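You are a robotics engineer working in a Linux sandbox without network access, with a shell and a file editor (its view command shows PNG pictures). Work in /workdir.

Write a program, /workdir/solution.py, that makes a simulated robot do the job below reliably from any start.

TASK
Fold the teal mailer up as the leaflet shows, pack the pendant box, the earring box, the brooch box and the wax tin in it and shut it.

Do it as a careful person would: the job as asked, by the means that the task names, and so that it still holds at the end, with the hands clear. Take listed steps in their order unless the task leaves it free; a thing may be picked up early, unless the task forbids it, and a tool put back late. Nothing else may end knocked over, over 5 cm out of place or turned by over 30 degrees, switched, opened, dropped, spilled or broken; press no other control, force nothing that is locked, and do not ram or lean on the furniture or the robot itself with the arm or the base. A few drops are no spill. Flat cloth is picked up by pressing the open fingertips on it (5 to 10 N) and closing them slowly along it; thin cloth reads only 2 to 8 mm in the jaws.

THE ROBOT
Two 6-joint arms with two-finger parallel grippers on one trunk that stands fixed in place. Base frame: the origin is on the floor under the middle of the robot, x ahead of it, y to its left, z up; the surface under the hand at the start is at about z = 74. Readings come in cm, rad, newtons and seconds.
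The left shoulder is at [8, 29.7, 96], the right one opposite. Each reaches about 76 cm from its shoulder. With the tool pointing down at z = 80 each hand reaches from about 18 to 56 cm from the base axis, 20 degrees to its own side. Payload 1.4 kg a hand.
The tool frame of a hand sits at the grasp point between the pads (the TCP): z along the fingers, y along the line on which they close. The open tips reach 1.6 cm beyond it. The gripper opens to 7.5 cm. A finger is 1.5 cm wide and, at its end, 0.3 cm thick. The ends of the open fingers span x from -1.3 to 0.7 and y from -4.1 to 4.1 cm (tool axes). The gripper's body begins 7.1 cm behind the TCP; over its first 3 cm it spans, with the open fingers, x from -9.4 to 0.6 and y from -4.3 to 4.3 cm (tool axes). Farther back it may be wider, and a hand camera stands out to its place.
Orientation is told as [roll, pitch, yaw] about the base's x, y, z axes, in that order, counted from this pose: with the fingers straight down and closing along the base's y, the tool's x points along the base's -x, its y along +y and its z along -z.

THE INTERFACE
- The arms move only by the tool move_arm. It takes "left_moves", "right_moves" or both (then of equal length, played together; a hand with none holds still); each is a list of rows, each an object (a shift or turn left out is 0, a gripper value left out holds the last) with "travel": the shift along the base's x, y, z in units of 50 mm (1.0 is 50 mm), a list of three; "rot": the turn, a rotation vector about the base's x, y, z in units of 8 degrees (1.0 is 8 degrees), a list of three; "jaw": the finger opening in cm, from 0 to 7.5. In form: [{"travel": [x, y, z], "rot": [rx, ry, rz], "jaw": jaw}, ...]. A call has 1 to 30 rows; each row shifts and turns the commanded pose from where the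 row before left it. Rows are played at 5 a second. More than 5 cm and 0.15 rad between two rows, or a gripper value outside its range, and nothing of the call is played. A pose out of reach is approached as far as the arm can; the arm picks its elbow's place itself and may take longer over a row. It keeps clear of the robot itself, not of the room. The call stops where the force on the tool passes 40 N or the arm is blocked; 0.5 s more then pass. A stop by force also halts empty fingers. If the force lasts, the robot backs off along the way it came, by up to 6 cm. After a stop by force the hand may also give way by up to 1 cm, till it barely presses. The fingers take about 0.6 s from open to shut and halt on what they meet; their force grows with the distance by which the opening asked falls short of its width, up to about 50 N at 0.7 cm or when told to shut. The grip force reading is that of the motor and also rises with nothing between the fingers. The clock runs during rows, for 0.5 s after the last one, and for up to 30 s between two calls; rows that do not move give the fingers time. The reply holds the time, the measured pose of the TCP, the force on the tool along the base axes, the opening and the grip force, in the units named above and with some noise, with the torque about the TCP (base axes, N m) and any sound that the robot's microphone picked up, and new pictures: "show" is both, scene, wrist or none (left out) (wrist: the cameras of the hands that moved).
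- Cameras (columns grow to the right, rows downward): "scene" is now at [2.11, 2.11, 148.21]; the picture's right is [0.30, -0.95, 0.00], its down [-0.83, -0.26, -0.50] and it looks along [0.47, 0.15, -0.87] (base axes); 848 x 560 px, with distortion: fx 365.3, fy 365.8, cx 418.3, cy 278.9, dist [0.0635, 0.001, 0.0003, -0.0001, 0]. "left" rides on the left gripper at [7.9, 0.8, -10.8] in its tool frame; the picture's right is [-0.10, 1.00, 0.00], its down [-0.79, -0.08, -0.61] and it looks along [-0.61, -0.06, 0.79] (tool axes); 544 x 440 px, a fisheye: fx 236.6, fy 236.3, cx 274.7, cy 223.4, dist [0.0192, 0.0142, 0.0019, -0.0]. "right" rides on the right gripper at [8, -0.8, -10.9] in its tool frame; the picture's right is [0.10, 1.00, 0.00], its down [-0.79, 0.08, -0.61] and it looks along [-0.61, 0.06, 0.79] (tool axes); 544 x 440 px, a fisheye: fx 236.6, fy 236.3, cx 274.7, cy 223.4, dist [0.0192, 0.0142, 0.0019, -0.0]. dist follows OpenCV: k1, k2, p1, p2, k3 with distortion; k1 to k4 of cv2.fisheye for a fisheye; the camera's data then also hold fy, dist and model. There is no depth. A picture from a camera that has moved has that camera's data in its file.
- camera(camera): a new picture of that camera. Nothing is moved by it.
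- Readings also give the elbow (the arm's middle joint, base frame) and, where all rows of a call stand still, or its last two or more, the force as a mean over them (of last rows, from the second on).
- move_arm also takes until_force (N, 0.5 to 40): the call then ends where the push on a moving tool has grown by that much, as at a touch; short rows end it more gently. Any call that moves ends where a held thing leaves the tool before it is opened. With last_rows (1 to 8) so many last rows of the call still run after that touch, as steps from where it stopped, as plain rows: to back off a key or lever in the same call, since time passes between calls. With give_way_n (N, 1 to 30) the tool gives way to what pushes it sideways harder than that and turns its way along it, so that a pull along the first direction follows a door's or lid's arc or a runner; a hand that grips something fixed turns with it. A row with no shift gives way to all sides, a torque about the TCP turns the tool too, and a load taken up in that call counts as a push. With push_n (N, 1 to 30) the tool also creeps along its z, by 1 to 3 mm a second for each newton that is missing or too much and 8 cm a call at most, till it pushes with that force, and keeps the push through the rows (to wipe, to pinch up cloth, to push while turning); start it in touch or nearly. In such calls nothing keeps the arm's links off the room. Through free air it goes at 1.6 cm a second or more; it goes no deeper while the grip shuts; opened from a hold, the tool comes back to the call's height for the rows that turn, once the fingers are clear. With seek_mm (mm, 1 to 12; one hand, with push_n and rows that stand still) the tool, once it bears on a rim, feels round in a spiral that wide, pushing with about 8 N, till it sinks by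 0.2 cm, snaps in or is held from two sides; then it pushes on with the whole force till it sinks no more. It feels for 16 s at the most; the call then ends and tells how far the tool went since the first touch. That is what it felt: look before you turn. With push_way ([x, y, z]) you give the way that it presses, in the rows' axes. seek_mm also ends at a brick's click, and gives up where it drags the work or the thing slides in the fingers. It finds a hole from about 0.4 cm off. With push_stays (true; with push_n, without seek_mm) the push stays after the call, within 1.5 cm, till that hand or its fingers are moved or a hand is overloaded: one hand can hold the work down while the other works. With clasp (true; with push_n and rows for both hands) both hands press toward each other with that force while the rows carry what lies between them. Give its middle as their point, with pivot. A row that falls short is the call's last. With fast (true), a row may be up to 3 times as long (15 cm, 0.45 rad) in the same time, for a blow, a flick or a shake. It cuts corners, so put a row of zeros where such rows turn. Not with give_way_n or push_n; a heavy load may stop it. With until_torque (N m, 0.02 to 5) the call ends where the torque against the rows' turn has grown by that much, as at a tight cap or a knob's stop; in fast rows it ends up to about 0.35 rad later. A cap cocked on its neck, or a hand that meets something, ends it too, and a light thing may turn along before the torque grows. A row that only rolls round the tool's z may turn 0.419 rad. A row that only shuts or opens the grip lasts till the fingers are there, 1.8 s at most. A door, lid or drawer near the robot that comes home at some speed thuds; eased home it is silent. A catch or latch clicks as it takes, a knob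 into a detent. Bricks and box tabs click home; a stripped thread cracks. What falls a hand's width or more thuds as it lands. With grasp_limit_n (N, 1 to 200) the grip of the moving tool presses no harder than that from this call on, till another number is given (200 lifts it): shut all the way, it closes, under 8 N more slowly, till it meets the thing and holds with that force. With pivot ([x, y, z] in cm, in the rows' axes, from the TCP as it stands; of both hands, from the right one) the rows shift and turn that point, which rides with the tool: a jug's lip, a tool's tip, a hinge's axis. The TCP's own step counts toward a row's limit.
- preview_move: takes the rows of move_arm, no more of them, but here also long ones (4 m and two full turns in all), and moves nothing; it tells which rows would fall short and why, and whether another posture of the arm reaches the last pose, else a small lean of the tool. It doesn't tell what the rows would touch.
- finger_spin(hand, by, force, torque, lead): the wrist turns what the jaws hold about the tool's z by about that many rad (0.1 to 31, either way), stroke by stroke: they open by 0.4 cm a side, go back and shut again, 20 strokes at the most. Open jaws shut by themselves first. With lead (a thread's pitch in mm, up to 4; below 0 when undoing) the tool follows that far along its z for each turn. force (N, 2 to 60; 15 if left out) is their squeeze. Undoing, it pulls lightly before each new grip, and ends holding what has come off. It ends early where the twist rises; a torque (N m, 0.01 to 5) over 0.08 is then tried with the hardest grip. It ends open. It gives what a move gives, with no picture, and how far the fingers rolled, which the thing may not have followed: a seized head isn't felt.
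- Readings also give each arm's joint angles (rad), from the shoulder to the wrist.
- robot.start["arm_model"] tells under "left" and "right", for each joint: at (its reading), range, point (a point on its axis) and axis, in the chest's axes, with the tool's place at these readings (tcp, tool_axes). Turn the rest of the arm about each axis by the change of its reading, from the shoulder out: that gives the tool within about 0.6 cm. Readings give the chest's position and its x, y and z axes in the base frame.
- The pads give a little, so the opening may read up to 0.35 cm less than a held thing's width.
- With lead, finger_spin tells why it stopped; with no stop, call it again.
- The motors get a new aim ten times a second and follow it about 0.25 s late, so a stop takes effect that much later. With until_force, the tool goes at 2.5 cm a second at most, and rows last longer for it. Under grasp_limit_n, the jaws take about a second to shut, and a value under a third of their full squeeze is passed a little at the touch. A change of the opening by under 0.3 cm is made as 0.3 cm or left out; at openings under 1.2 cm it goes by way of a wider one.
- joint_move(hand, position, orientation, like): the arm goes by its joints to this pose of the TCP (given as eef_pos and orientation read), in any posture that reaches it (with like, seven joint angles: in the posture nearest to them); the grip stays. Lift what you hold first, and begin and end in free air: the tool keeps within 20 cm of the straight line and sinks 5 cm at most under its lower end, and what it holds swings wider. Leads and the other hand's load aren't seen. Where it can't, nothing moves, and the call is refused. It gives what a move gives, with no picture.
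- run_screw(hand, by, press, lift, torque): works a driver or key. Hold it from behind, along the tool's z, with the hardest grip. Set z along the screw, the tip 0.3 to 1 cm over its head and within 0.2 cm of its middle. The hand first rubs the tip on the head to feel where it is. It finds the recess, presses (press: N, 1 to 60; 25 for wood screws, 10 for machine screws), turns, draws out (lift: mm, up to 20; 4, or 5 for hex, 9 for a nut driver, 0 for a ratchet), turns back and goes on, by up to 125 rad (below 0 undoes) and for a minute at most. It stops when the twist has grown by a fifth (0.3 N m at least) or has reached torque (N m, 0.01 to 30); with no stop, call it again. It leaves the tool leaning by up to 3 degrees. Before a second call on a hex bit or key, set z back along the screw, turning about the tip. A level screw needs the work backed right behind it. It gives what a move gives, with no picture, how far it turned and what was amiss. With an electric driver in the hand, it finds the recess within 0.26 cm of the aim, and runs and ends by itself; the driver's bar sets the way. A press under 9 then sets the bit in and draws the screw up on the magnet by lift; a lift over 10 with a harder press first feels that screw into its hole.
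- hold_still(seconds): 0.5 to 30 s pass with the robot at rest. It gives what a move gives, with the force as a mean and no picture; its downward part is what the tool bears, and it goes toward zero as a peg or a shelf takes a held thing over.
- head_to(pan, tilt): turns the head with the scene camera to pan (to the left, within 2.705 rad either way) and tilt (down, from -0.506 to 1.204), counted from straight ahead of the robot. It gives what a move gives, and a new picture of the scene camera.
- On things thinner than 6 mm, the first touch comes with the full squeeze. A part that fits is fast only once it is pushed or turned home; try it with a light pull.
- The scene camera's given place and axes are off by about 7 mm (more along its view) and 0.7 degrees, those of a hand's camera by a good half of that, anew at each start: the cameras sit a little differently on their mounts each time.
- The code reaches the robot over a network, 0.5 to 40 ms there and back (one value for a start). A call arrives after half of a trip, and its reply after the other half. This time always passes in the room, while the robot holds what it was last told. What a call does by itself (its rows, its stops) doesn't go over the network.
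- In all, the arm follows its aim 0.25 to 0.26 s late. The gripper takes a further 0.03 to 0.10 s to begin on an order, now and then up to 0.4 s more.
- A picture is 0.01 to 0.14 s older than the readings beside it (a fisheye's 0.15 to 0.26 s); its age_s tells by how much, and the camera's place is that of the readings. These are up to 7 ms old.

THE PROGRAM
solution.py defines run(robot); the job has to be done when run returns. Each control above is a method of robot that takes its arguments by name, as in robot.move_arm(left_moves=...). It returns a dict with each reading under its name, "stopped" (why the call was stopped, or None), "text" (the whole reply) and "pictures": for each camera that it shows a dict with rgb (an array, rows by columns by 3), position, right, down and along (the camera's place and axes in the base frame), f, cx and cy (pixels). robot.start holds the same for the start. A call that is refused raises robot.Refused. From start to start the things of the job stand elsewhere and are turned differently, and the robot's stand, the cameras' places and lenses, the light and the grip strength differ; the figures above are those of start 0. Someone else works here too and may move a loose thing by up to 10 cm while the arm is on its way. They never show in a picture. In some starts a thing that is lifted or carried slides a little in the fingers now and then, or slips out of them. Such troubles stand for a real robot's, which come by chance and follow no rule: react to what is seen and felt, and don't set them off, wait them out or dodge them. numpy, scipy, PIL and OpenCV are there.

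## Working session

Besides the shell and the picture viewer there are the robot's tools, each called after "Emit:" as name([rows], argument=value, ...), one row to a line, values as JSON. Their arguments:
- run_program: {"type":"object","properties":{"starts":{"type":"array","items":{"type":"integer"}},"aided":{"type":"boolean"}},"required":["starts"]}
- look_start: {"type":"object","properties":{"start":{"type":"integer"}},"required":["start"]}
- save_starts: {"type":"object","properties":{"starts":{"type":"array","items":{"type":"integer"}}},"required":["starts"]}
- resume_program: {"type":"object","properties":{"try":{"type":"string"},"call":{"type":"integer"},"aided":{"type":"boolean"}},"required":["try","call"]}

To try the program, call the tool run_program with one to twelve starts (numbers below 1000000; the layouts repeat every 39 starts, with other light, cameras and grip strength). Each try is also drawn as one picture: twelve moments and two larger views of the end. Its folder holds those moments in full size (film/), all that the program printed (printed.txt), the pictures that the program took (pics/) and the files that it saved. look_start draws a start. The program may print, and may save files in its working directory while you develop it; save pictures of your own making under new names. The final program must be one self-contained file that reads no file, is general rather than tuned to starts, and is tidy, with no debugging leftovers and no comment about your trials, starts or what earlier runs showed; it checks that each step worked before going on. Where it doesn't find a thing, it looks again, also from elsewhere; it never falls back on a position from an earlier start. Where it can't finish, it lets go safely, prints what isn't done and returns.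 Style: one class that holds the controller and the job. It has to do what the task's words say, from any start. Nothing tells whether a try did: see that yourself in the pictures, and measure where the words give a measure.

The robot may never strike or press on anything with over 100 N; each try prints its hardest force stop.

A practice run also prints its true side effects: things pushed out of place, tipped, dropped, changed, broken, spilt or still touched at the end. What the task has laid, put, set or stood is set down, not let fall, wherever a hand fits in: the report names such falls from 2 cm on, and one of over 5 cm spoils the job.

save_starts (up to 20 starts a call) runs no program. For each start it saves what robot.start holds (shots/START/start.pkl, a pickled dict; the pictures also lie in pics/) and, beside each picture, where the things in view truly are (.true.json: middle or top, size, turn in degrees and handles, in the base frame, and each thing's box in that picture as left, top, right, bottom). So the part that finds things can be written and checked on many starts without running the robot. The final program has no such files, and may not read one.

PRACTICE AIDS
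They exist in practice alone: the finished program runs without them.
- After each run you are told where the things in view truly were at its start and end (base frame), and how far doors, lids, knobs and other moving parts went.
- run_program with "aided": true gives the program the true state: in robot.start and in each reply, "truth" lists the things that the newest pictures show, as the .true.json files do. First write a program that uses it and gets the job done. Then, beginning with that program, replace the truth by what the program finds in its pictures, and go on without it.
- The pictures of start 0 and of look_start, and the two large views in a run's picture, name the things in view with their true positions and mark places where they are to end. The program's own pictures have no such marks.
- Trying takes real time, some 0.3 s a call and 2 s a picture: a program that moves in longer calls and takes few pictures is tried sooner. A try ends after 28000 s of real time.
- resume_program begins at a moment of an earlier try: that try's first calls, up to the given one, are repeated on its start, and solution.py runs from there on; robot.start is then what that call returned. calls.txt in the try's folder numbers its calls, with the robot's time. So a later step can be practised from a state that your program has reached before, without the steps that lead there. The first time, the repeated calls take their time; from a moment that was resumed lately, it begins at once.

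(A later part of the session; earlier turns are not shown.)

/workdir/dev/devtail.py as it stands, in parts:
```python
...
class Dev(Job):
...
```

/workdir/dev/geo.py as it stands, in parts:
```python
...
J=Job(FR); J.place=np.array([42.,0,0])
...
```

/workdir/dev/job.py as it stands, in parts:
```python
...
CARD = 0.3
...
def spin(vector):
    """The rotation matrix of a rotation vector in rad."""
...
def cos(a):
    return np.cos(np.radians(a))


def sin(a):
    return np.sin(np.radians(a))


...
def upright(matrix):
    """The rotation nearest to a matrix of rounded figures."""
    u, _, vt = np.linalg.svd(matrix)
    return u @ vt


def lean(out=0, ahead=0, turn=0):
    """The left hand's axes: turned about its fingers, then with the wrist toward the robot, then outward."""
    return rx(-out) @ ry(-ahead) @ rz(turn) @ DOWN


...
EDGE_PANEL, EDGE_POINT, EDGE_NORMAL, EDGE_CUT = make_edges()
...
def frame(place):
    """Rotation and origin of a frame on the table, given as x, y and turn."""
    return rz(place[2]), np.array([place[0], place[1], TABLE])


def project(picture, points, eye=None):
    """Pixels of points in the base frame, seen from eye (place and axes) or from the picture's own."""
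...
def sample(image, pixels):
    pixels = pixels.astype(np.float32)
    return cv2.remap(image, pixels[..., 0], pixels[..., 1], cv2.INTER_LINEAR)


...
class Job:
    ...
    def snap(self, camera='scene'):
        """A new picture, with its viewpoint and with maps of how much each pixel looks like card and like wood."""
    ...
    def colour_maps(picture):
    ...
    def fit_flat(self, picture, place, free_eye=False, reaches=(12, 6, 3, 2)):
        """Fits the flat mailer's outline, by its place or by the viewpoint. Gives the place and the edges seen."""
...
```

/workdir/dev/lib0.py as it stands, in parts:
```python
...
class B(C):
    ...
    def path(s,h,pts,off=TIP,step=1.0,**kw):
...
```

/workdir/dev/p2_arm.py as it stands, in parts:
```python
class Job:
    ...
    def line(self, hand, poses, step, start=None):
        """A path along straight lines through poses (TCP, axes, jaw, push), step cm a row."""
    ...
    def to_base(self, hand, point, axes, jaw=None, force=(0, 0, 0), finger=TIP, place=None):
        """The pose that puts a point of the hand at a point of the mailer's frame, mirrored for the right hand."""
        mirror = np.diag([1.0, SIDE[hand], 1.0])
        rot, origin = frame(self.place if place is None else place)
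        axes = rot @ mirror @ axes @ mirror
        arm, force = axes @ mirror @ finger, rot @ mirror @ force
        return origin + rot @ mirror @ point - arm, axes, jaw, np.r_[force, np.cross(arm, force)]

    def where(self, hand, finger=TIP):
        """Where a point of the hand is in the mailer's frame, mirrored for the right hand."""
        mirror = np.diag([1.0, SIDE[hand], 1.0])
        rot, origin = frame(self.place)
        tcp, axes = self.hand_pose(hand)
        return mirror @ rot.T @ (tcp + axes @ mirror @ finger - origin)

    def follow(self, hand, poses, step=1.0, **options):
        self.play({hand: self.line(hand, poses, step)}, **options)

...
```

```bash
cd /workdir; ls runs | tail -5; ls runs/053_start33 runs/053_start33/pics | head -80; tail -40 runs/053_start33/printed.txt
```

```text
049_start33
050_start33
051_start33
052_start33
053_start33
runs/053_start33:
calls.txt
film
film.png
left.pkl
pics
printed.txt
solution.py
squeezed.pkl

runs/053_start33/pics:
248_scene.json
248_scene.png
255_scene.json
255_scene.png
258_scene.json
258_scene.png
260_scene.json
260_scene.png
262_scene.json
262_scene.png
264_scene.json
264_scene.png
266_scene.json
266_scene.png
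268_scene.json
268_scene.png
273_scene.json
273_scene.png
  [208] l [-0.7  7.4  7.7] g7.5/0 LfrontE=88.3 LbackE=88.4 RbackE=77.9 Louter=86.3 Linner=11.5  | hold [-0.4  7.6  5. ] [-1.  2. 17.]
  [211] l [-0.6  6.9  6.2] g5.2/0 Louter=88.5 Ltop=58.4 Linner=14.5  | hold [-0.4  7.6  5. ] [ 1.  0. 17.]
  [213] l [-0.6  6.9  6.1] g5.2/1 RfrontE=75.3 Lwing=0.7  | hold [-0.4  7.7  4.1] [-2.  2. 18.]
  [215] l [-0.8  7.   0.9] g3.8/1 front=87.7 Louter=90.2 Linner=48.6  | hold [-0.4  7.6  4.1] [ 0.  2. 18.]
  [217] l [-0.7  8.4  0.9] g1.0/6 Linner=110.0  | hold [-0.4  7.6  4.1] [ 0.  3. 16.]
  [219] l [-0.7  8.3  1. ] g1.3/0 Linner=106.2  | hold [-0.4  7.6  4.1] [-1.  3. 16.]
  [221] l [-0.7  8.4  1. ] g0.8/49 Linner=110.8  | hold [-0.4  7.6  4.1] [ 2.  2. 16.]
== saved squeezed call 222 t 462.9
left [226] LfrontE=79.5 RfrontE=76.6 RbackE=79.3 Louter=50.4 Router=1.0 Rtop=0.9 Linner=61.9 Rinner=8.6 Lwing=9.0 P [42.1  0.4 -4.2]
== saved left call 227 t 475.2
```

```bash
cd /workdir; cat dev/p3_cal.py dev/p5_move.py; python -c "
import json
d=json.load(open('shots/33/pics/000_scene.true.json')) if False else None
"; ls shots/33 shots/33/pics
```

```text
    # ---- the cameras ----

    def eye(self, picture, flaws):
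        """Where a picture was truly taken from, given the flaws of its camera and arm."""
        place, axes = picture['told']
        if picture['camera'] == 'scene':
            return place + axes @ flaws[:3], axes @ spin(np.radians(flaws[3:]))
        told_tcp, told_rot = picture['tool']
        tcp, rot = self.true_pose(picture['camera'], picture['joints'], flaws)
        return (tcp + rot @ (told_rot.T @ (place - told_tcp) + flaws[9:12]),
                rot @ spin(np.radians(flaws[12:])) @ told_rot.T @ axes)

    def snap(self, camera='scene'):
        """A new picture, with its viewpoint and with maps of how much each pixel looks like card and like wood."""
        picture = dict(self.robot.camera(camera=camera)['pictures'][camera], camera=camera)
        picture['told'] = (np.array(picture['position']),
                           upright(np.stack([picture['right'], picture['down'], picture['along']], 1)))
        if camera != 'scene':
            picture['joints'] = self.read_joints(camera)
            picture['tool'] = self.forward(camera, picture['joints'])[:2]
        picture['eye'] = self.eye(picture, self.scene_flaws if camera == 'scene' else self.flaws[camera])
        return self.colour_maps(picture)

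    @staticmethod
    def colour_maps(picture):
        sharp = picture['rgb'].astype(np.float32)
        r, g, b = cv2.split(cv2.GaussianBlur(sharp, (0, 0), 0.8))
        total = r + g + b + 25
        picture['teal'], picture['wood'] = ((g + b) / 2 - r) / total, (r - b) / total
        wood = picture['wood'] > 0.1
        ratio = np.median((g + b)[wood] / (r[wood] + 0.1)) if wood.any() else 1.3
        picture['card'] = sharp[..., 1] + sharp[..., 2] - ratio * sharp[..., 0]
        return picture

    @staticmethod
    def find_edges(picture, points, outward, reach, eye=None):
        """Looks for the step from card to table near each point. Gives its pixel, its normal and whether it is there."""
        pixels = project(picture, points, eye)
        normals = project(picture, points + 0.05 * outward, eye) - pixels
        along = project(picture, points + 0.05 * np.cross([0, 0, 1], outward), eye) - pixels
        across = np.stack([along[:, 1], -along[:, 0]], 1) / np.linalg.norm(along, axis=1)[:, None]
        normals = across * np.sign((across * normals).sum(1))[:, None]
        offsets = np.arange(-reach - 4, reach + 4.01, 0.5)
        ray = pixels[:, None] + normals[:, None] * offsets[None, :, None]
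        card, teal, wood = (sample(picture[key], ray) for key in ('card', 'teal', 'wood'))
        k = np.arange(8, len(offsets) - 8)
        level = (card[:, k - 5] + card[:, k - 6] + card[:, k - 7]) / 6
        step = ((teal[:, k - 5] > 0.13) & (teal[:, k - 8] > 0.13) & (teal[:, k + 5] < 0.1) & (wood[:, k + 8] > 0.06)
                & (card[:, k] >= level) & (card[:, k + 1] < level))
        found = np.where(step, offsets[k] + 0.5 * (card[:, k] - level) / np.maximum(card[:, k] - card[:, k + 1], 1e-6), 1e3)
        found = found[np.arange(len(points)), np.abs(found).argmin(1)]
        return pixels + normals * found[:, None], normals, found < 1e2

    def fit_flat(self, picture, place, free_eye=False, reaches=(12, 6, 3, 2)):
        """Fits the flat mailer's outline, by its place or by the viewpoint. Gives the place and the edges seen."""
        flat, outward = EDGE_POINT[EDGE_CUT] + [0, 0, CARD], EDGE_NORMAL[EDGE_CUT]

        def pose(x):
            eye = (picture['eye'][0] + x[:3], spin(x[3:] / 20) @ picture['eye'][1]) if free_eye else picture['eye']
            return frame(place if free_eye else place + x * [1, 1, 3]), eye

        def misfit(x):
            (rot, origin), eye = pose(x)
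            miss = ((project(picture, flat[seen] @ rot.T + origin, eye) - pixels[seen]) * normals[seen]).sum(1)
            return np.r_[miss, (x - guess) * 0.05 * reach]

        guess = np.zeros(6 if free_eye else 3)
        for reach in reaches:
            (rot, origin), eye = pose(guess)
            pixels, normals, seen = self.find_edges(picture, flat @ rot.T + origin, outward @ rot.T, reach, eye)
            fit = least_squares(misfit, guess, loss='cauchy', f_scale=max(0.4, reach / 4), max_nfev=15)
            guess = fit.x
        seen[seen] = np.abs(fit.fun[:-len(guess)]) < 1.2
        return place if free_eye else place + guess * [1, 1, 3], (flat[seen], pixels[seen], normals[seen])

    def find_flat(self, picture):
        """The flat mailer's place, wherever it lies, or None."""
        grid = np.stack(np.meshgrid(np.arange(-15, 110, 0.5), np.arange(-70, 70, 0.5), [TABLE]), -1)[:, :, 0]
        pixels = project(picture, grid)
        view = (sample(picture['teal'], pixels) > 0.13) * 1.0 - (sample(picture['wood'], pixels) > 0.08)
        matches = []
        for turn in range(-180, 180, 5):
            shape = np.zeros((113, 113), np.uint8)
            for _, _, _, outline in PANELS.values():
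                cv2.fillPoly(shape, [np.round(outline @ rz(turn)[:2, :2].T * 2 + 56).astype(np.int32)], 1)
            pattern = 2.0 * shape - cv2.dilate(shape, np.ones((7, 7), np.uint8))
            score = cv2.matchTemplate(view.astype(np.float32), pattern.astype(np.float32), cv2.TM_CCORR)
            _, best, _, (i, j) = cv2.minMaxLoc(score)
            matches.append((best / np.abs(pattern).sum(), *grid[j + 56, i + 56, :2], turn))
        score, *place = max(matches)
        place, edges = self.fit_flat(picture, np.array(place))
        return place if score > 0.5 and len(edges[0]) > 60 else None

    @staticmethod
    def find_fingertips(pictures):
        """The pixel where the shut fingers end: they are the one thing that is dark in every picture."""
        light = cv2.GaussianBlur(np.max([p['rgb'].max(2) for p in pictures], 0).astype(np.float32), (0, 0), 0.6)
        tcp, rot = pictures[0]['tool']
        column, row = project(pictures[0], tcp + rot @ [0.7, 0, 1.6], pictures[0]['told']).astype(int)
        patch = cv2.resize(light[row - 30:row + 40, column - 30:column + 30], None, fx=4, fy=4)
        rows, columns = np.nonzero(patch < (np.percentile(patch, 3) + np.percentile(patch, 30)) / 2)
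        end = rows < rows.min() + 12
        return np.array([column - 30 + (columns[end].mean() + 0.5) / 4 - 0.5, row - 30 + rows.min() / 4 - 0.5])

    def viewpoints(self, hand):
        """Poses in which the hand's camera has the mailer before it, with the hand turned in different ways."""
        rot, origin = frame(self.place)
        middle = origin + rot @ [4, 0, 0]
        poses = []
        for out, ahead, turn, height in ((0, 0, 20, 12), (0, 35, 0, 7), (45, 20, 0, 7), (35, 0, -40, 12),
                                         (40, 0, -90, 8), (10, 30, -80, 8), (-10, 10, -40, 7)):
            options = []
            for x in range(31, 50, 3):
                for y in range(-12, 28, 3):
                    tcp, axes = self.to_base(hand, [x, y, height], lean(out, ahead, turn), place=(0, 0, 0))[:2]
                    camera, along = tcp + axes @ [8, 0, -11], axes @ [-0.45, 0, 0.89]
                    seen = camera + along * (camera[2] - TABLE) / max(-along[2], 0.4)
                    options.append((np.linalg.norm(seen - middle), tcp, axes))
            for _, tcp, axes in sorted(options, key=lambda option: option[0]):
                if self.inverse(hand, tcp, axes)[1] > 0.12:
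                    poses.append((tcp, axes, 0, FREE))
                    break
        return poses

    def calibrate(self):
        """Finds the mailer, and from its outline in all cameras the flaws of the arms and cameras."""
        scene = self.snap()
        self.place = self.find_flat(scene)
        if self.place is None:
            return False
        views, tips = [], {}
        for hand in SIDE:
            pictures = []
            for pose in self.viewpoints(hand):
                self.travel(hand, pose, 7)
                self.wait(0.5)
                pictures.append(self.snap(hand))
            self.park(hand)
            tips[hand] = pictures[0], self.find_fingertips(pictures)
            views += [(p, self.fit_flat(p, self.place, True, (30, 20, 10, 5, 3, 2))[1]) for p in pictures]
        again = self.find_flat(self.snap())
        views = [(p, edges) for p, edges in views if len(edges[0]) > 90]
        if again is None or np.abs(again - self.place).max() > 0.4 or any(
                sum(p['camera'] == hand for p, _ in views) < 4 for hand in SIDE):
            return False
        views.append((scene, self.fit_flat(scene, self.place, True)[1]))
        self.adjust(views, tips)
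        return True

    def adjust(self, views, tips):
        arm_spread = [1.5, 1.5, 1.5, 2, 2, 4, 0.25, 0.25, 0.2, 0.5, 0.4, 0.6, 0.4, 0.4, 0.4]
        spread = np.r_[5, 5, 5, 0.7, 0.7, 1.2, 0.7, 0.7, 0.7, arm_spread, arm_spread]

        def split(x):
            x = x * spread
            return self.place + x[:3], {'scene': x[3:9], 'left': x[9:24], 'right': x[24:]}

        def misfit(x):
            place, flaws = split(x)
            rot, origin = frame(place)
            misses = [x]
            for picture, (points, pixels, normals) in views:
                eye = self.eye(picture, flaws[picture['camera']])
                weight = 2.0 if picture['camera'] == 'scene' else 0.25
                misses.append(weight * ((project(picture, points @ rot.T + origin, eye) - pixels) * normals).sum(1))
            for hand, (picture, pixel) in tips.items():
                tcp, axes = self.true_pose(hand, picture['joints'], flaws[hand])
                misses.append(project(picture, tcp + axes @ [0.6, 0, 1.5], self.eye(picture, flaws[hand])) - pixel)
            return np.concatenate(misses)

        fit = least_squares(misfit, np.zeros(len(spread)), loss='soft_l1', f_scale=2, max_nfev=25)
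        self.place, self.flaws = split(fit.x)
        self.scene_flaws = self.flaws.pop('scene')
        self.fit = fit


    # ---- shifting the mailer ----

    def obstacles(self):
        """Points on the leaflet and on the things that lie about."""
        points = [self.leaflet + [0, 0, z] for z in range(0, 21, 3)]
        for x, y, _ in self.things.values():
            points.append([(x + 2.6 * cos(a), y + 2.6 * sin(a), TABLE + 1.8) for a in range(0, 360, 45)])
        return np.vstack(points)

    def can_reach(self, hand, pose, obstacles):
        wrist = pose[0] - 20 * pose[1][:, 2]
        return (np.linalg.norm(wrist - self.arm[hand]['point'][1]) < 58 and not grazes(pose, obstacles, 1.2)
                and not grazes(pose, PLATE, 2.5) and self.inverse(hand, *pose[:2])[1] > 0.06)

    def pushes(self, goal):
        """Pushes at the card's edges, the most useful first: the fingertip's way, and where the mailer ends."""
        card = card_points(self.angles)
        rot, origin = frame(self.place)
        middle = card[:, :2].mean(0)
        radius = 0.9 * np.sqrt(((card[:, :2] - middle)**2).sum(1).mean())
        low = EDGE_CUT & (card[:, 2] < 0.5)
        rim, outward = card[low, :2], EDGE_NORMAL[low, :2]
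        roomy = cKDTree(card[:, :2]).query(rim + 1.2 * outward)[0] > 1.1
        beside = [cKDTree(rim).query(rim + side * outward[:, ::-1] * [1, -1])[0] < 0.3 for side in (-1, 1)]
        foot = cKDTree(np.vstack([self.obstacles()[:, :2], [[1e3, 0]]]))
        target = frame(goal)[0][:2, :2] @ middle + goal[:2]
        options = []
        for point, normal in zip(*(a[roomy & beside[0] & beside[1]][::3] for a in (rim, outward))):
            for slant in (-12, 0, 12):
                force, arm = -rz(slant)[:2, :2] @ normal, point - middle
                rate = np.degrees(arm[0] * force[1] - arm[1] * force[0]) / radius**2
                at, turn = rot[:2, :2] @ middle + origin[:2], self.place[2]
                way, crowding = [rot[:2, :2] @ (point + k * normal) + origin[:2] for k in (1.2, 0.3)], 0
                for _ in range(min(14, int(45 / (0.7 * abs(rate) + 1e-3)))):
                    at, turn = at + 0.7 * rz(turn + 0.35 * rate)[:2, :2] @ force, turn + 0.7 * rate
                    axes = rz(turn)[:2, :2]
                    way = way + [at + axes @ (arm + 0.3 * normal)]
                    room = foot.query((card[::6, :2] - middle) @ axes.T + at)[0].min()
                    crowding += max(0, 1.5 - room)**2
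                    miss = np.sum((at - target)**2) + (radius * np.radians((turn - goal[2] + 180) % 360 - 180))**2
                    options.append((np.sqrt(miss) + 3 * crowding, np.array(way), np.r_[at - axes @ middle, turn]))
        return [option[1:] for option in sorted(options, key=lambda option: option[0])]

    def pusher(self, way, end):
        """A hand and its poses for drawing a fingertip along a way on the table, or None.

        The fingers trail the wrist, since a fingertip that points ahead jams on the table.
        """
        card = card_points(self.angles)
        raised = [card[card[:, 2] > 0.5] @ rot.T + origin for rot, origin in (frame(self.place), frame(end))]
        obstacles = self.obstacles()
        heading = np.r_[way[-1] - way[1], 0] / np.linalg.norm(way[-1] - way[1])
        for hand in sorted(SIDE, key=lambda hand: -SIDE[hand] * way[:, 1].mean()):
            away = np.r_[way.mean(0) - self.arm[hand]['point'][0][:2], 0]
            bearing = np.degrees(np.arctan2(away[1], away[0]))
            for back, turn in product((0, 15, 28, 38), (0, 35, -35)):
                tilt = 12 * heading - back * away / np.linalg.norm(away)
                axes = spin(np.radians(np.cross([0, 0, 1], tilt))) @ rz(bearing + turn) @ DOWN
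                poses = [(np.r_[point, TABLE - 0.05] - axes @ lowest(axes), axes, 0, FREE) for point in way]
                if (tilt @ heading > 6 and np.linalg.norm(tilt) < 42 and not any(grazes(poses[k], raised[k], 1.5) for k in (0, -1))
                        and all(self.can_reach(hand, poses[k], obstacles) for k in (0, -1))):
                    return hand, poses
        return None

    def shove(self, goal, slack=(1.2, 2, 4)):
        """Pushes the mailer by its edges to a place."""
        for _ in range(24):
            if (np.abs((self.place - goal + 180) % 360 - 180) < slack).all():
                return
            for way, end in self.pushes(goal)[:400]:
                if (found := self.pusher(way, end)):
                    break
            else:
                break
            hand, poses = found
            self.travel(hand, (poses[0][0] + [0, 0, 1], *poses[0][1:]), 8)
            self.follow(hand, poses + [(poses[-2][0] + [0, 0, 1], *poses[-1][1:])], 0.7)
            self.place = end
            self.park(hand)
            self.look()
        raise Trouble('the mailer could not be pushed to where it can be folded')
shots/33:
pics
start.pkl

shots/33/pics:
000_left.json
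000_left.png
000_left.true.json
000_right.json
000_right.png
000_right.true.json
000_scene.json
000_scene.png
000_scene.true.json
```

View /workdir/runs/053_start33/film.png

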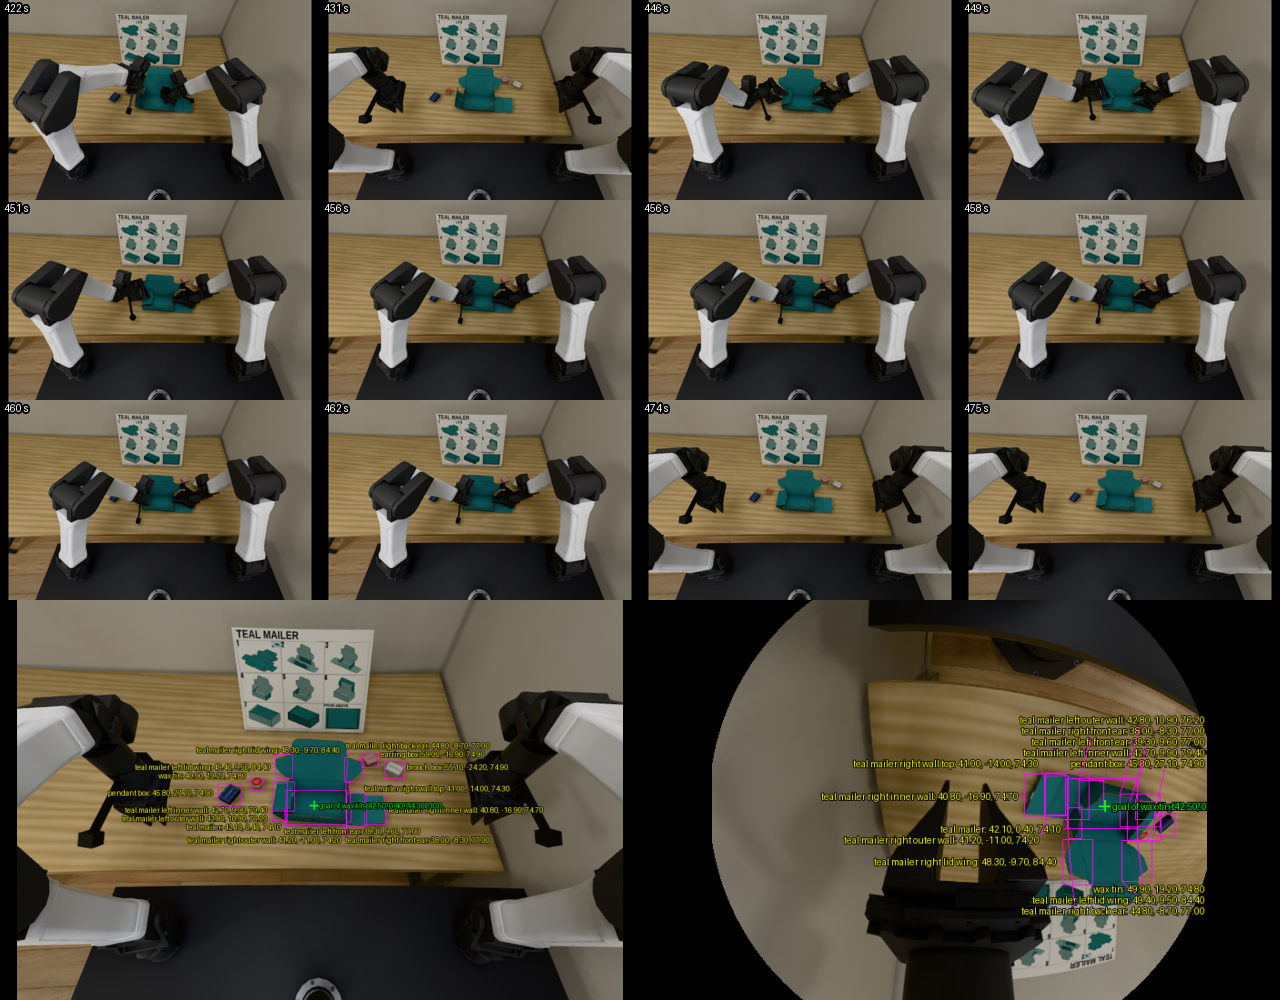

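```bash
cd /workdir; python - <<'E'
import json
d=json.load(open('shots/33/pics/000_scene.true.json'))
for t in (d if isinstance(d,list) else d.get('things',d)):
    print(t)
E
cat dev/geo.py dev/dry.py dev/d.sh dev/mk.sh
```

```text
{'name': 'teal mailer', 'centre': [42.1, 2.7, 74.1], 'size': [17.6, 10.3, 0.3], 'yaw': -84.0, 'tilt': 0, 'foot_top_z': [74.0, 74.3], 'box': [378, 277, 463, 324]}
{'name': 'pendant box', 'centre': [45.8, 27.1, 74.9], 'size': [5.6, 4.0, 1.8], 'yaw': -30.0, 'tilt': 0, 'foot_top_z': [74.0, 75.8], 'box': [293, 264, 325, 294]}
{'name': 'teal mailer inside', 'top': [42.5, 2.7, 74.3], 'size': [13.2, 7.6], 'yaw': -84.0}
{'name': 'earring box', 'centre': [59.0, -16.9, 74.9], 'size': [4.0, 3.6, 1.8], 'yaw': -66.0, 'tilt': 0, 'foot_top_z': [74.0, 75.8]}
{'name': 'brooch box', 'centre': [55.1, -24.2, 74.9], 'size': [4.8, 3.6, 1.8], 'yaw': 57.0, 'tilt': 0, 'foot_top_z': [74.0, 75.8], 'box': [550, 249, 554, 257]}
{'name': 'wax tin', 'centre': [47.3, 19.7, 74.8], 'size': [3.8, 3.8, 1.7], 'yaw': -55.0, 'tilt': 0, 'foot_top_z': [74.0, 75.7], 'box': [335, 266, 353, 284]}
{'name': 'teal mailer right front ear', 'centre': [35.5, -8.7, 74.1], 'handles': [[36.1, -10.4, 74.1]], 'moves': 'turns', 'axis': [-1.0, -0.1, 0.0], 'pivot': [35.1, -6.5, 74.1], 'now': -0.0, 'shut_open': [90.0, 0.0], 'box': [461, 320, 486, 343]}
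{'name': 'teal mailer right outer wall', 'centre': [43.2, -8.8, 74.1], 'moves': 'turns', 'axis': [-1.0, -0.1, 0.0], 'pivot': [43.0, -6.1, 74.1], 'now': -0.0, 'shut_open': [90.0, 0.0], 'box': [457, 277, 489, 321]}
{'name': 'teal mailer front wall', 'centre': [34.4, 1.9, 74.1], 'moves': 'turns', 'axis': [-0.1, 1.0, 0.0], 'pivot': [37.0, 2.2, 74.1], 'now': 0.0, 'shut_open': [90.0, 0.0], 'box': [379, 320, 464, 348]}
{'name': 'teal mailer right wall top', 'centre': [43.5, -11.7, 74.1], 'moves': 'turns', 'axis': [-1.0, -0.1, 0.0], 'pivot': [43.5, -11.4, 74.1], 'now': -0.0, 'shut_open': [90.0, 0.0], 'box': [482, 277, 491, 318]}
{'name': 'teal mailer right inner wall', 'centre': [43.8, -14.6, 74.1], 'handles': [[44.0, -16.4, 74.1]], 'moves': 'turns', 'axis': [-1.0, -0.1, 0.0], 'pivot': [43.5, -12.1, 74.1], 'now': -0.0, 'shut_open': [90.0, 0.0], 'box': [485, 277, 515, 318]}
{'name': 'teal mailer right back ear', 'centre': [50.8, -7.2, 74.1], 'handles': [[50.6, -9.0, 74.1]], 'moves': 'turns', 'axis': [-1.0, -0.1, 0.0], 'pivot': [50.8, -5.0, 74.1], 'now': 0.0, 'shut_open': [90.0, 0.0], 'box': [454, 259, 477, 277]}
{'name': 'teal mailer left front ear', 'centre': [33.5, 12.6, 74.1], 'handles': [[33.7, 14.4, 74.1]], 'moves': 'turns', 'axis': [1.0, 0.1, 0.0], 'pivot': [33.5, 10.4, 74.1], 'now': -0.0, 'shut_open': [90.0, 0.0], 'box': [356, 325, 380, 347]}
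{'name': 'teal mailer back wall', 'centre': [49.9, 3.4, 74.1], 'moves': 'turns', 'axis': [0.1, -1.0, 0.0], 'pivot': [47.2, 3.2, 74.1], 'now': -0.0, 'shut_open': [90.0, 0.0], 'box': [379, 258, 457, 281]}
{'name': 'teal mailer left outer wall', 'centre': [41.0, 14.1, 74.1], 'moves': 'turns', 'axis': [1.0, 0.1, 0.0], 'pivot': [41.3, 11.5, 74.1], 'now': -0.0, 'shut_open': [90.0, 0.0], 'box': [352, 280, 378, 326]}
{'name': 'teal mailer right lid wing', 'centre': [58.5, -5.4, 74.1], 'handles': [[59.7, -7.0, 74.1]], 'moves': 'turns', 'axis': [-1.0, -0.1, 0.0], 'pivot': [58.1, -3.5, 74.1], 'now': 0.0, 'shut_open': [90.0, 0.0], 'box': [447, 226, 457, 258]}
import pickle,numpy as np,cv2
from job import *
from scipy.spatial import cKDTree, ConvexHull
np.set_printoptions(precision=1,suppress=True,linewidth=200)
class FR:
    start=pickle.load(open('/workdir/shots/33/start.pkl','rb'))
J=Job(FR); J.place=np.array([42.,0,0])
def hull_pts(V,ds=0.45):
    V=np.array(V,float); out=[]
    for a,b,c in V[ConvexHull(V).simplices]:
        n=int(max(np.linalg.norm(b-a),np.linalg.norm(c-a),np.linalg.norm(c-b))/ds)+1
        i,k=np.mgrid[:n+1,:n+1].reshape(2,-1); m=i+k<=n; out.append(a+np.outer(i[m]/n,b-a)+np.outer(k[m]/n,c-a))
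    P=np.vstack(out); return P[np.unique(np.round(P/(ds*.7)),axis=0,return_index=True)[1]]
def box(x,y,z): return [(a,b,c) for a in x for b in y for c in z]
PROF=[(0.7,1.6),(-0.3,1.6),(-1.2,0.6),(-3.5,-2),(-6.2,-4.2),(-9.5,-5.5),(0.7,-5.5)]
th=lambda z:0.25+(1.6-z)*0.25
def slab(p): return hull_pts([(x,y,z) for x,z in p for y in(0,th(z))],.35)
FING=np.vstack([slab([(0.7,1.6),(-.3,1.6),(-3.5,-2),(.7,-2)]),slab([(.7,-2),(-3.5,-2),(-6.2,-4.2),(.7,-4.2)]),slab([(.7,-4.2),(-6.2,-4.2),(-9.5,-5.5),(.7,-5.5)]),hull_pts(box((-9.5,.7),(0,2.0),(-5.5,-7.1)),.6)])
cyl=lambda c,r,z0,z1:[(c+r*cos(a),r*sin(a),z) for a in range(0,360,30) for z in(z0,z1)]
BODY=np.vstack([hull_pts(box((-9.4,.6),(-4.3,4.3),(-7.1,-9.3)),.7),hull_pts(cyl(-4.4,3,-9,-17),.8)])
CAM=np.vstack([hull_pts(box((6.6,9.6),(-1.4,1.4),(-9.6,-12.8)),.7),hull_pts(box((-2,7),(-.5,.5),(-11,-12)),.7)])
def sph(c,r,n=60):
    k=np.arange(n)+.5; ph=np.arccos(1-2*k/n); t=np.pi*(1+5**.5)*k
    return c+r*np.c_[np.cos(t)*np.sin(ph),np.sin(t)*np.sin(ph),np.cos(ph)]
def caps(a,b,r): return np.vstack([sph(a+(b-a)*k,r) for k in np.linspace(0,1,int(np.linalg.norm(b-a)/2)+2)])
def parts(h,pose,q=None):
    tcp,R,jaw=pose[:3]; jaw=jaw or 0; q,sp=J.inverse(h,tcp,R); _,_,P,A=J.forward(h,q)
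    W=P[5]+A[5]*((P[4]-P[5])@A[5]); o=(P[4]-W)/np.linalg.norm(P[4]-W)
    d={'fA':(FING+[0,jaw/2,0])@R.T+tcp,'fB':((FING+[0,jaw/2,0])*[1,-1,1])@R.T+tcp,'body':BODY@R.T+tcp,'cam':(CAM+[0,.8*SIDE[h],0])@R.T+tcp,
       'wrist':np.vstack([caps(W,W+o*5.5,3.2),caps(W+o*4,P[3]+o*1,3.2),caps(P[3]-A[3]*1,P[3]+A[3]*1,3.6)]),'fore':caps(P[2],P[3],3.6),'upper':caps(P[1],P[2],4.8)}
    return d,sp,q
def panel_d(X,name,poses):
    rot,sh=poses[name]; F,O=frame(J.place); L=((X-O)@F-sh)@rot; poly=PANELS[name][3]
    a=poly[None]; b=np.roll(poly,-1,0)[None]; p=L[:,None,:2]
    t=np.clip(((p-a)*(b-a)).sum(2)/((b-a)**2).sum(2),0,1); d=np.linalg.norm(p-a-t[...,None]*(b-a),axis=2).min(1)
    ins=(((a[...,1]>p[...,1])!=(b[...,1]>p[...,1]))&(p[...,0]<a[...,0]+(p[...,1]-a[...,1])*(b[...,0]-a[...,0])/(b[...,1]-a[...,1]+1e-12))).sum(1)%2==1
    return np.hypot(np.where(ins,0,d),L[:,2]-CARD/2)-CARD/2
def plate(X): return np.hypot(np.maximum(X[:,0]-16.5,0),np.maximum(np.abs(X[:,2]-84.2)-2.8,0)).min()
def both(**k):
    o={}
    for n,v in k.items():
        n=n.replace('_',' ')
        if n in PANELS: o[n]=v
        else: o['left '+n]=v; o['right '+n]=v
    return o
def check(L=None,R=None,angles={},lim=1.0,skip=(),tag=''):
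    poses=fold(angles); out=[]; D={}
    for h,p in(('left',L),('right',R)):
        if p is None: continue
        d,sp,q=parts(h,p); D[h]=d; s=f'{h[0].upper()}: spare {sp:.2f}'
        for k in('fA','fB','body','cam','wrist'):
            z=d[k][:,2].min()-TABLE
            if z<lim and k[0]!='f': s+=f' {k}/table {z:.1f}'
            if plate(d[k])<2.5: s+=f' {k}/plate {plate(d[k]):.1f}'
        for n in PANELS:
            if n in skip: continue
            c=min((panel_d(d[k],n,poses).min(),k) for k in('fA','fB','body','cam','wrist'))
            if c[0]<lim: s+=f' {c[1]}/{n} {c[0]:.1f}'
        out.append(s)
    if len(D)==2:
        t={k:cKDTree(v) for k,v in D['right'].items()}
        c=min((t[b].query(D['left'][a][::2])[0].min(),a,b) for a in D['left'] for b in t); out.append('LR %.1f %s/%s'%c)
    print(tag,' | '.join(out)); return D
def view(D,angles,size=430,c=(2,0,7),sc=9):
    F,O=frame(J.place); poses=fold(angles); ims=[]
    for Rv in(np.array([[0,-1,0],[-1,0,0],[0,0,1.]]),np.array([[0,-1,0],[0,0,-1],[-1,0,0.]]),np.array([[-1,0,0],[0,0,-1],[0,1,0.]])):
        im=np.full((size,size,3),255,np.uint8); pr=lambda X:(((X-c)@Rv.T)[:,:2]*sc+size/2).astype(np.int32)
        for h,col in(('left',(200,60,60)),('right',(60,60,200))):
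            for k,X in D.get(h,{}).items():
                for p in pr((X-O)@F): cv2.circle(im,tuple(map(int,p)),0,col if k[0]!='f' or k=='fore' else (0,0,0))
        for n in PANELS:
            rot,sh=poses[n]; cv2.polylines(im,[pr(np.c_[PANELS[n][3],np.full(len(PANELS[n][3]),CARD/2)]@rot.T+sh)],True,(0,150,0),1)
        ims.append(im)
    return np.hstack(ims)
def P(h,pt,R,jaw=0,finger=TIP): return J.to_base(h,np.array(pt,float),R,jaw,finger=finger)

def clear(h,pose,angles,skip=(),other=None,sub=3):
    "smallest clearance and its name"
    q,sp=J.inverse(h,pose[0],pose[1])
    if sp<0.06: return (-9,'reach')
    d=parts(h,pose)[0]; poses=fold(angles); out=[]
    F=np.vstack([d['fA'][::sub],d['fB'][::sub]]); B=np.vstack([d[k][::sub] for k in('body','cam','wrist')])
    out.append((B[:,2].min()-TABLE-.5,'table')); out.append((plate(B)-1.5,'plate'))
    for n in PANELS:
        out.append((panel_d(B,n,poses).min()-.5,'B/'+n))
        if n not in skip and n!='floor': out.append((panel_d(F,n,poses).min(),'F/'+n))
    if other is not None: out.append((other.query(np.vstack([F,B,d['fore'][::3]]),distance_upper_bound=9)[0].min()-1.5,'LR'))
    c=min(out); return round(float(c[0]),1),c[1]
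def tree(h,pose): return cKDTree(np.vstack(list(parts(h,pose)[0].values())))
# offline dry run: python dry.py eN.py [x y yaw]
import sys,pickle,numpy as np
sys.path.insert(0,'/workdir/dev')
import geo; from geo import *
import job
LOG=[]
class Dev(Job):
    def __init__(s,robot=None,state=None):
        Job.__init__(s,FR); s.n=0; s.jaw={h:0 for h in SIDE}; s.place=np.array([float(a) for a in sys.argv[2:5]] or [42.6,2.5,5.4])
        if state:
            d=pickle.load(open('/workdir/runs/'+state+'.pkl','rb')); d.pop('n'); keep=dict(d); s.__dict__.update(keep)
            s.push={h:p if len(p)==6 else FREE for h,p in s.push.items()}
            for h in SIDE: s.jaw[h]=s.reading[h+'_finger_gap']
        s.reading=dict(s.reading); s.__dict__.setdefault('things',{}); s.__dict__.setdefault('leaflet',np.zeros((0,3))); s.robot=s; s.T={}; s.last=None; s.start=FR.start
    def head_to(s,**k): return s.reading
    def play(s,paths,**o):
        geo.J.place=s.place; geo.J.flaws=s.flaws; geo.J.arm=s.arm; worst={}; n=max(len(p) for p in paths.values()); s.n+=1; poses=fold(s.angles); cache={}
        for k in range(n):
            for h,p in paths.items():
                q,jaw,s.push[h]=p[min(k,len(p)-1)]; s.joints[h]=q; s.jaw[h]=s.jaw[h] if jaw is None else jaw
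                t,R=s.forward(h,q)[:2]
                if np.linalg.norm(t-s.aim[h][0])>4.9 or np.linalg.norm(turn_between(s.aim[h][1],R))>.149: worst['ROW '+h]=(-1,k)
                s.aim[h]=(t,R)
            if k%max(1,n//7) and k!=n-1: continue
            D={}
            for h in SIDE:
                if h in paths or h not in cache: cache[h]=parts(h,(*s.true_pose(h,s.joints[h]),s.jaw[h]))[0]
                D[h]=cache[h]
            def note(key,v,lim):
                if v<lim and v<worst.get(key,(9,))[0]: worst[key]=(v,k)
            t={b:cKDTree(v) for b,v in D['right'].items()}
            c=min((t[b].query(D['left'][a][::3],distance_upper_bound=4)[0].min(),a,b) for a in D['left'] for b in t); note(f'LR {c[1]}/{c[2]}',c[0],2.6)
            for h in SIDE:
                q=s.joints[h]; r=s.arm[h]['range']; note(h[0]+' spare*10',10*min((q-r[:,0]).min(),(r[:,1]-q).min()),.6)
                for p in('fA','fB','body','cam','wrist'):
                    X=D[h][p]
                    if p[0]!='f': note(f'{h[0]} {p}/table',X[:,2].min()-TABLE,1.2)
                    note(f'{h[0]} {p}/plate',plate(X),2.5)
                    for nm in PANELS:
                        if any(abs(s.angles.get(x,0))>5 for x in(nm,PANELS[nm][0],'back' if nm in('tuck','left wing','right wing') else nm)) or p[0]!='f':
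                            note(f'{h[0]} {p if p[0]!="f" else "fing"}/{nm}',panel_d(X[::2],nm,poses).min(),.4 if p[0]=='f' else 1)
        for h in SIDE:
            t,R=s.forward(h,s.joints[h])[:2]; s.reading[h+'_eef_pos']=t; s.reading[h+'_orientation']=Rotation.from_matrix(R@DOWN).as_euler('xyz'); s.reading[h+'_joint angles']=np.insert(s.joints[h],2,0); s.reading[h+'_finger_gap']=s.jaw[h] if 'grasp_limit_n' not in o or s.jaw[h]>0 else 6.1
        for h in SIDE: s.reading[h+'_force']=-1.3*s.push[h][:3]
        s.D=D
        worst={k:v for k,v in worst.items() if not k.endswith('fing/'+str(s.__dict__.get('crease')))}
        if s.__dict__.get('quiet'): worst={k:v for k,v in worst.items() if k.split('/')[-1] not in PANELS}
        import traceback; st=traceback.extract_stack(); top=[f for f in st if f.name=='run'][0]
        fr=[f for f in st if f.name not in('play','stroke','travel','<module>','reach','follow','sweep','run')]
        key=f'{top.lineno}:'+'>'.join(f.name for f in fr[:2])
        if not LOG or LOG[-1][0]!=key: LOG.append((key,{}))
        ang=s.angles.get(s.__dict__.get('crease'),'')
        for a,v in worst.items():
            if v[0]<LOG[-1][1].get(a,(9,))[0]: LOG[-1][1][a]=(v[0],f'{fr[-1].lineno if fr else 0}/{ang:.0f}' if ang!='' else '')
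        return True
    def sweep(s,h,crease,behind,angles,finger=TIP,step=1.2):
        s.crease=crease
        for a in angles:
            s.quiet=True; Job.sweep(s,h,crease,behind,[a],finger,step); s.quiet=False
            s.angles[crease]=max(0,min(a,140)) if crease!='lid' else a
            if crease.endswith('side'):
                del s.angles[crease]; o=np.interp(a,[14,30,120],[0,1,90]); t=np.interp(a,[14,30,120,140,210],[1,7,7,19,88]); s.crease=h+' inner'; s.angles.update({h+' outer':o,h+' top':t,h+' inner':a-o-t})
            s.play({h:[(s.joints[h],None,s.push[h])]})
    def pusher(s,way,end):
        r=Job.pusher(s,way,end)
        if r: F,O=frame(s.place); print('push',r[0],((np.r_[way[1],74]-O)@F)[:2].round(1),'->',end.round(1),'tool z',r[1][0][1][:,2].round(2))
        return r
    def wait(s,t): pass
    def snap(s,*a): pass
    shot=snap
    def calibrate(s): return True
    def fit_flat(s,p,place,*a): return place,None
    def look(s,*a,**k): pass
    def save(s,n): pass
    def sync(s): pass
    def say(s,*a,**k): pass
    def A(s,*a): return ''
    def draw(s,f='/tmp/m.png'): cv2.imwrite(f,view(s.D,s.angles)[...,::-1])
g=dict(vars(job)); g.update(Dev=Dev,print=lambda *a,**k:None,DRY=True,pickle=pickle)
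exec(compile(open(sys.argv[1]).read(),sys.argv[1],'exec'),g)
try: g['run'](None); end='dry ok'
except Trouble as e: end=f'TROUBLE {e}'
for k,w in LOG:
    if w: print(k,' '.join(f'{a} {v[0]:.1f}@{v[1]};' for a,v in w.items()))
print(end)
#!/bin/sh
# build + dry run, hiding intended finger contacts
./mk.sh $1; python dry.py "$@" 2>&1 | sed -E "s#[lr] fing/($SKIP) [-0-9.@/]*;##g" | grep -v '^[0-9]*:[a-z_>]* *$' | tail -${N:-25}
#!/bin/sh
cd /workdir/dev; cat p[0-9]_*.py > job.py; (cat job.py devtail.py $1; echo; echo "run=guarded(run)") > ../solution.py; python -c "compile(open('/workdir/solution.py').read(),'s','exec')"
```

```bash
cd /workdir; ls runs/021_start33 runs/021_start33/pics | head -60; cat runs/021_start33/pics/00[5-9]*left.json | head -30; ls runs | head -30
```

```text
runs/021_start33:
cal.pkl
calls.txt
film
film.png
hold.pkl
pics
printed.txt
solution.py

runs/021_start33/pics:
000_left.json
000_left.png
000_right.json
000_right.png
000_scene.json
000_scene.png
003_scene.json
003_scene.png
004_scene.json
004_scene.png
007_left.json
007_left.png
011_left.json
011_left.png
014_left.json
014_left.png
018_left.json
018_left.png
021_left.json
021_left.png
025_left.json
025_left.png
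028_left.json
028_left.png
034_right.json
034_right.png
037_right.json
037_right.png
041_right.json
041_right.png
044_right.json
044_right.png
048_right.json
048_right.png
051_right.json
051_right.png
055_right.json
055_right.png
058_scene.json
058_scene.png
063_scene.json
063_scene.png
065_scene.json
065_scene.png
077_scene.json
077_scene.png
088_scene.json
088_scene.png
099_scene.json
{"position": [32.52, -2.07, 98.49], "right": [-0.243, 0.97, -0.0043], "down": [0.7645, 0.1943, 0.6147], "along": [0.5971, 0.1461, -0.7887], "f": 236.6, "cx": 274.7, "cy": 223.4, "fy": 236.3, "dist": [0.0192, 0.0142, 0.0019, -0.0], "model": "fisheye", "age_s": 0.224}003_start0
004_start0
005_start0
006_start0
007_start33
008_start33
009_start33
010_start33
011_start33
012_start33
013_start33
014_start33
015_start33
016_start33
017_start0
017_start33
017_start7
018_start33
019_start33
020_start33
021_start33
022_start33
023_start33
024_start33
025_start33
026_start33
027_start33
028_start33
029_start33
030_start33
```

```bash
cd /workdir/dev; cat > /tmp/slot.py <<'E'
import sys; sys.path.insert(0,'/workdir/dev')
import json,pickle,numpy as np,cv2
from geo import *
from PIL import Image
d=pickle.load(open('/workdir/runs/021_start33/cal.pkl','rb')); place=d['place']; print(place)
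J.place=place
ims=[]
for f in('007_left','011_left','014_left','018_left','034_right','037_right'):
    m=json.load(open(f'/workdir/runs/021_start33/pics/{f}.json')); m['rgb']=np.array(Image.open(f'/workdir/runs/021_start33/pics/{f}.png'))[...,:3]
    m['eye']=(np.array(m['position']),upright(np.stack([m['right'],m['down'],m['along']],1))); J.colour_maps(m)
    # refit eye
    flat,outward=EDGE_POINT[EDGE_CUT]+[0,0,CARD],EDGE_NORMAL[EDGE_CUT]; rot,o=frame(place)
    _,(pts,px,nr)=J.fit_flat(m,place,True,(30,20,10,5,3,2))
    E=m['eye']; mk=lambda x:(E[0]+x[:3],spin(x[3:]/20)@E[1])
    r=least_squares(lambda x:((project(m,pts@rot.T+o,mk(x))-px)*nr).sum(1),np.zeros(6),loss='soft_l1'); m['eye']=mk(r.x)
    print(f,len(pts),np.std(r.fun),(m['eye'][0]-o)@rot)
    s=1 if 'left' in f else -1
    v,u=np.meshgrid(np.arange(6,11,.025),np.arange(3,-3,-.025))
    g=np.stack([u,s*v,0*u+CARD],-1)@rot.T+o; a=sample(m['rgb'],project(m,g))
    v,u=np.meshgrid(np.arange(18,21,.025),np.arange(3,-3,-.025))
    g=np.stack([u,s*v,0*u+CARD],-1)@rot.T+o; b=sample(m['rgb'],project(m,g))
    im=np.ascontiguousarray(np.hstack([a,b])); im=np.clip(im*1.6,0,255).astype(np.uint8)
    for k in range(0,320,40): cv2.line(im,(k,0),(k,12),(255,255,0))
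    for k in range(0,240,40): cv2.line(im,(0,k),(12,k),(255,255,0))
    ims.append(im)
cv2.imwrite('/tmp/m.png',np.vstack([np.hstack(ims[:3]),np.hstack(ims[3:])])[...,::-1])
E
python /tmp/slot.py
```

```text
[42.7  2.5  5.4]
007_left 223 0.3508167425859783 [-11.2  -4.   24.6]
011_left 242 0.2661761526474967 [-19.4   2.6  12.6]
014_left 210 0.3203759082840884 [-16.1  14.9  13. ]
018_left 235 0.2557370568873072 [-5.4 28.3 19.5]
034_right 226 0.3760168129517438 [-10.7   3.8  24.3]
037_right 241 0.30070346138482806 [-19.8   1.4  12.2]
```

View /tmp/m.png

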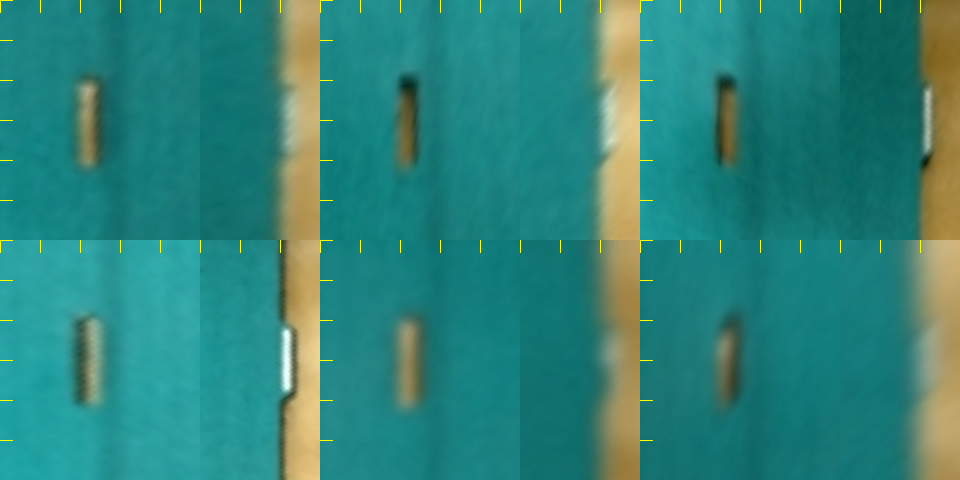

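```bash
cd /workdir/dev; cat > e1.py <<'E'
def run(robot):
    j=Dev(robot,'053_start33/squeezed'); L,R='left','right'; j.verbose=True
    def tell(tag):
        o={}
        for c in('scene','left','right'):
            j.snap(c)
            if not globals().get('DRY'): o.update({k:j.robot.T[k]['now'] for k in j.robot.fresh if k in('front','back','left outer','left top','left inner','left front ear','left back ear')})
        print(tag,j.where(L).round(2),'g',j.reading['left_finger_gap'],j.reading['left_gripper_force'],sorted(o.items()))
    def backed(outer, out, gap, force, reach=4.3, down=0, jaw=None):
        along, across = np.array([0, cos(outer), sin(outer)]), np.array([0, -sin(outer), cos(outer)])
        return j.to_base(L, [-0.9, 8.83, 0.15] + reach * along - 0.15 * across, lean(out, 33),
                            gap if jaw is None else jaw, force * across - [0, 0, down], [0.7, gap / 2, 1.6])
    tell('start')
    j.follow(L,[backed(90,0,.97,.8,.6,0,0)]*8,grasp_limit_n=3); tell('light')
    j.follow(L,[backed(90,0,.97,.8,.6,6,0)]*5); tell('down')
    j.follow(L,[backed(90,0,.97,.8,.6,0,0)]*5)
    pressing=lambda push,gap: j.to_base(R, [0, 9.2, 3.7 + 0.3 * gap], lean(45, 0, 90), gap, [0, 0, -push], [-1.3, 0, 0.5])
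    j.follow(R,[pressing(14,g) for g in(1.8,1.8,1.4,1.4,1.4)]); tell('drawn')
    j.follow(L,[backed(90,0,.97,.8,.6,6,0)]*5); tell('down')
E
SKIP="(left|right) (inner|outer|top)|right (front|back) ear" ./d.sh e1.py
```

```text
14: l fing/left front ear -0.1@; l fing/left back ear 0.1@;     
15: l fing/left front ear -0.1@; l fing/left back ear 0.1@;     
16: l fing/left front ear -0.1@; l fing/left back ear 0.1@;     
18: ROW right -1.0@; l fing/left front ear -0.1@; l fing/left back ear 0.1@;     
19: l fing/left front ear -0.1@; l fing/left back ear 0.1@;     
dry ok
```

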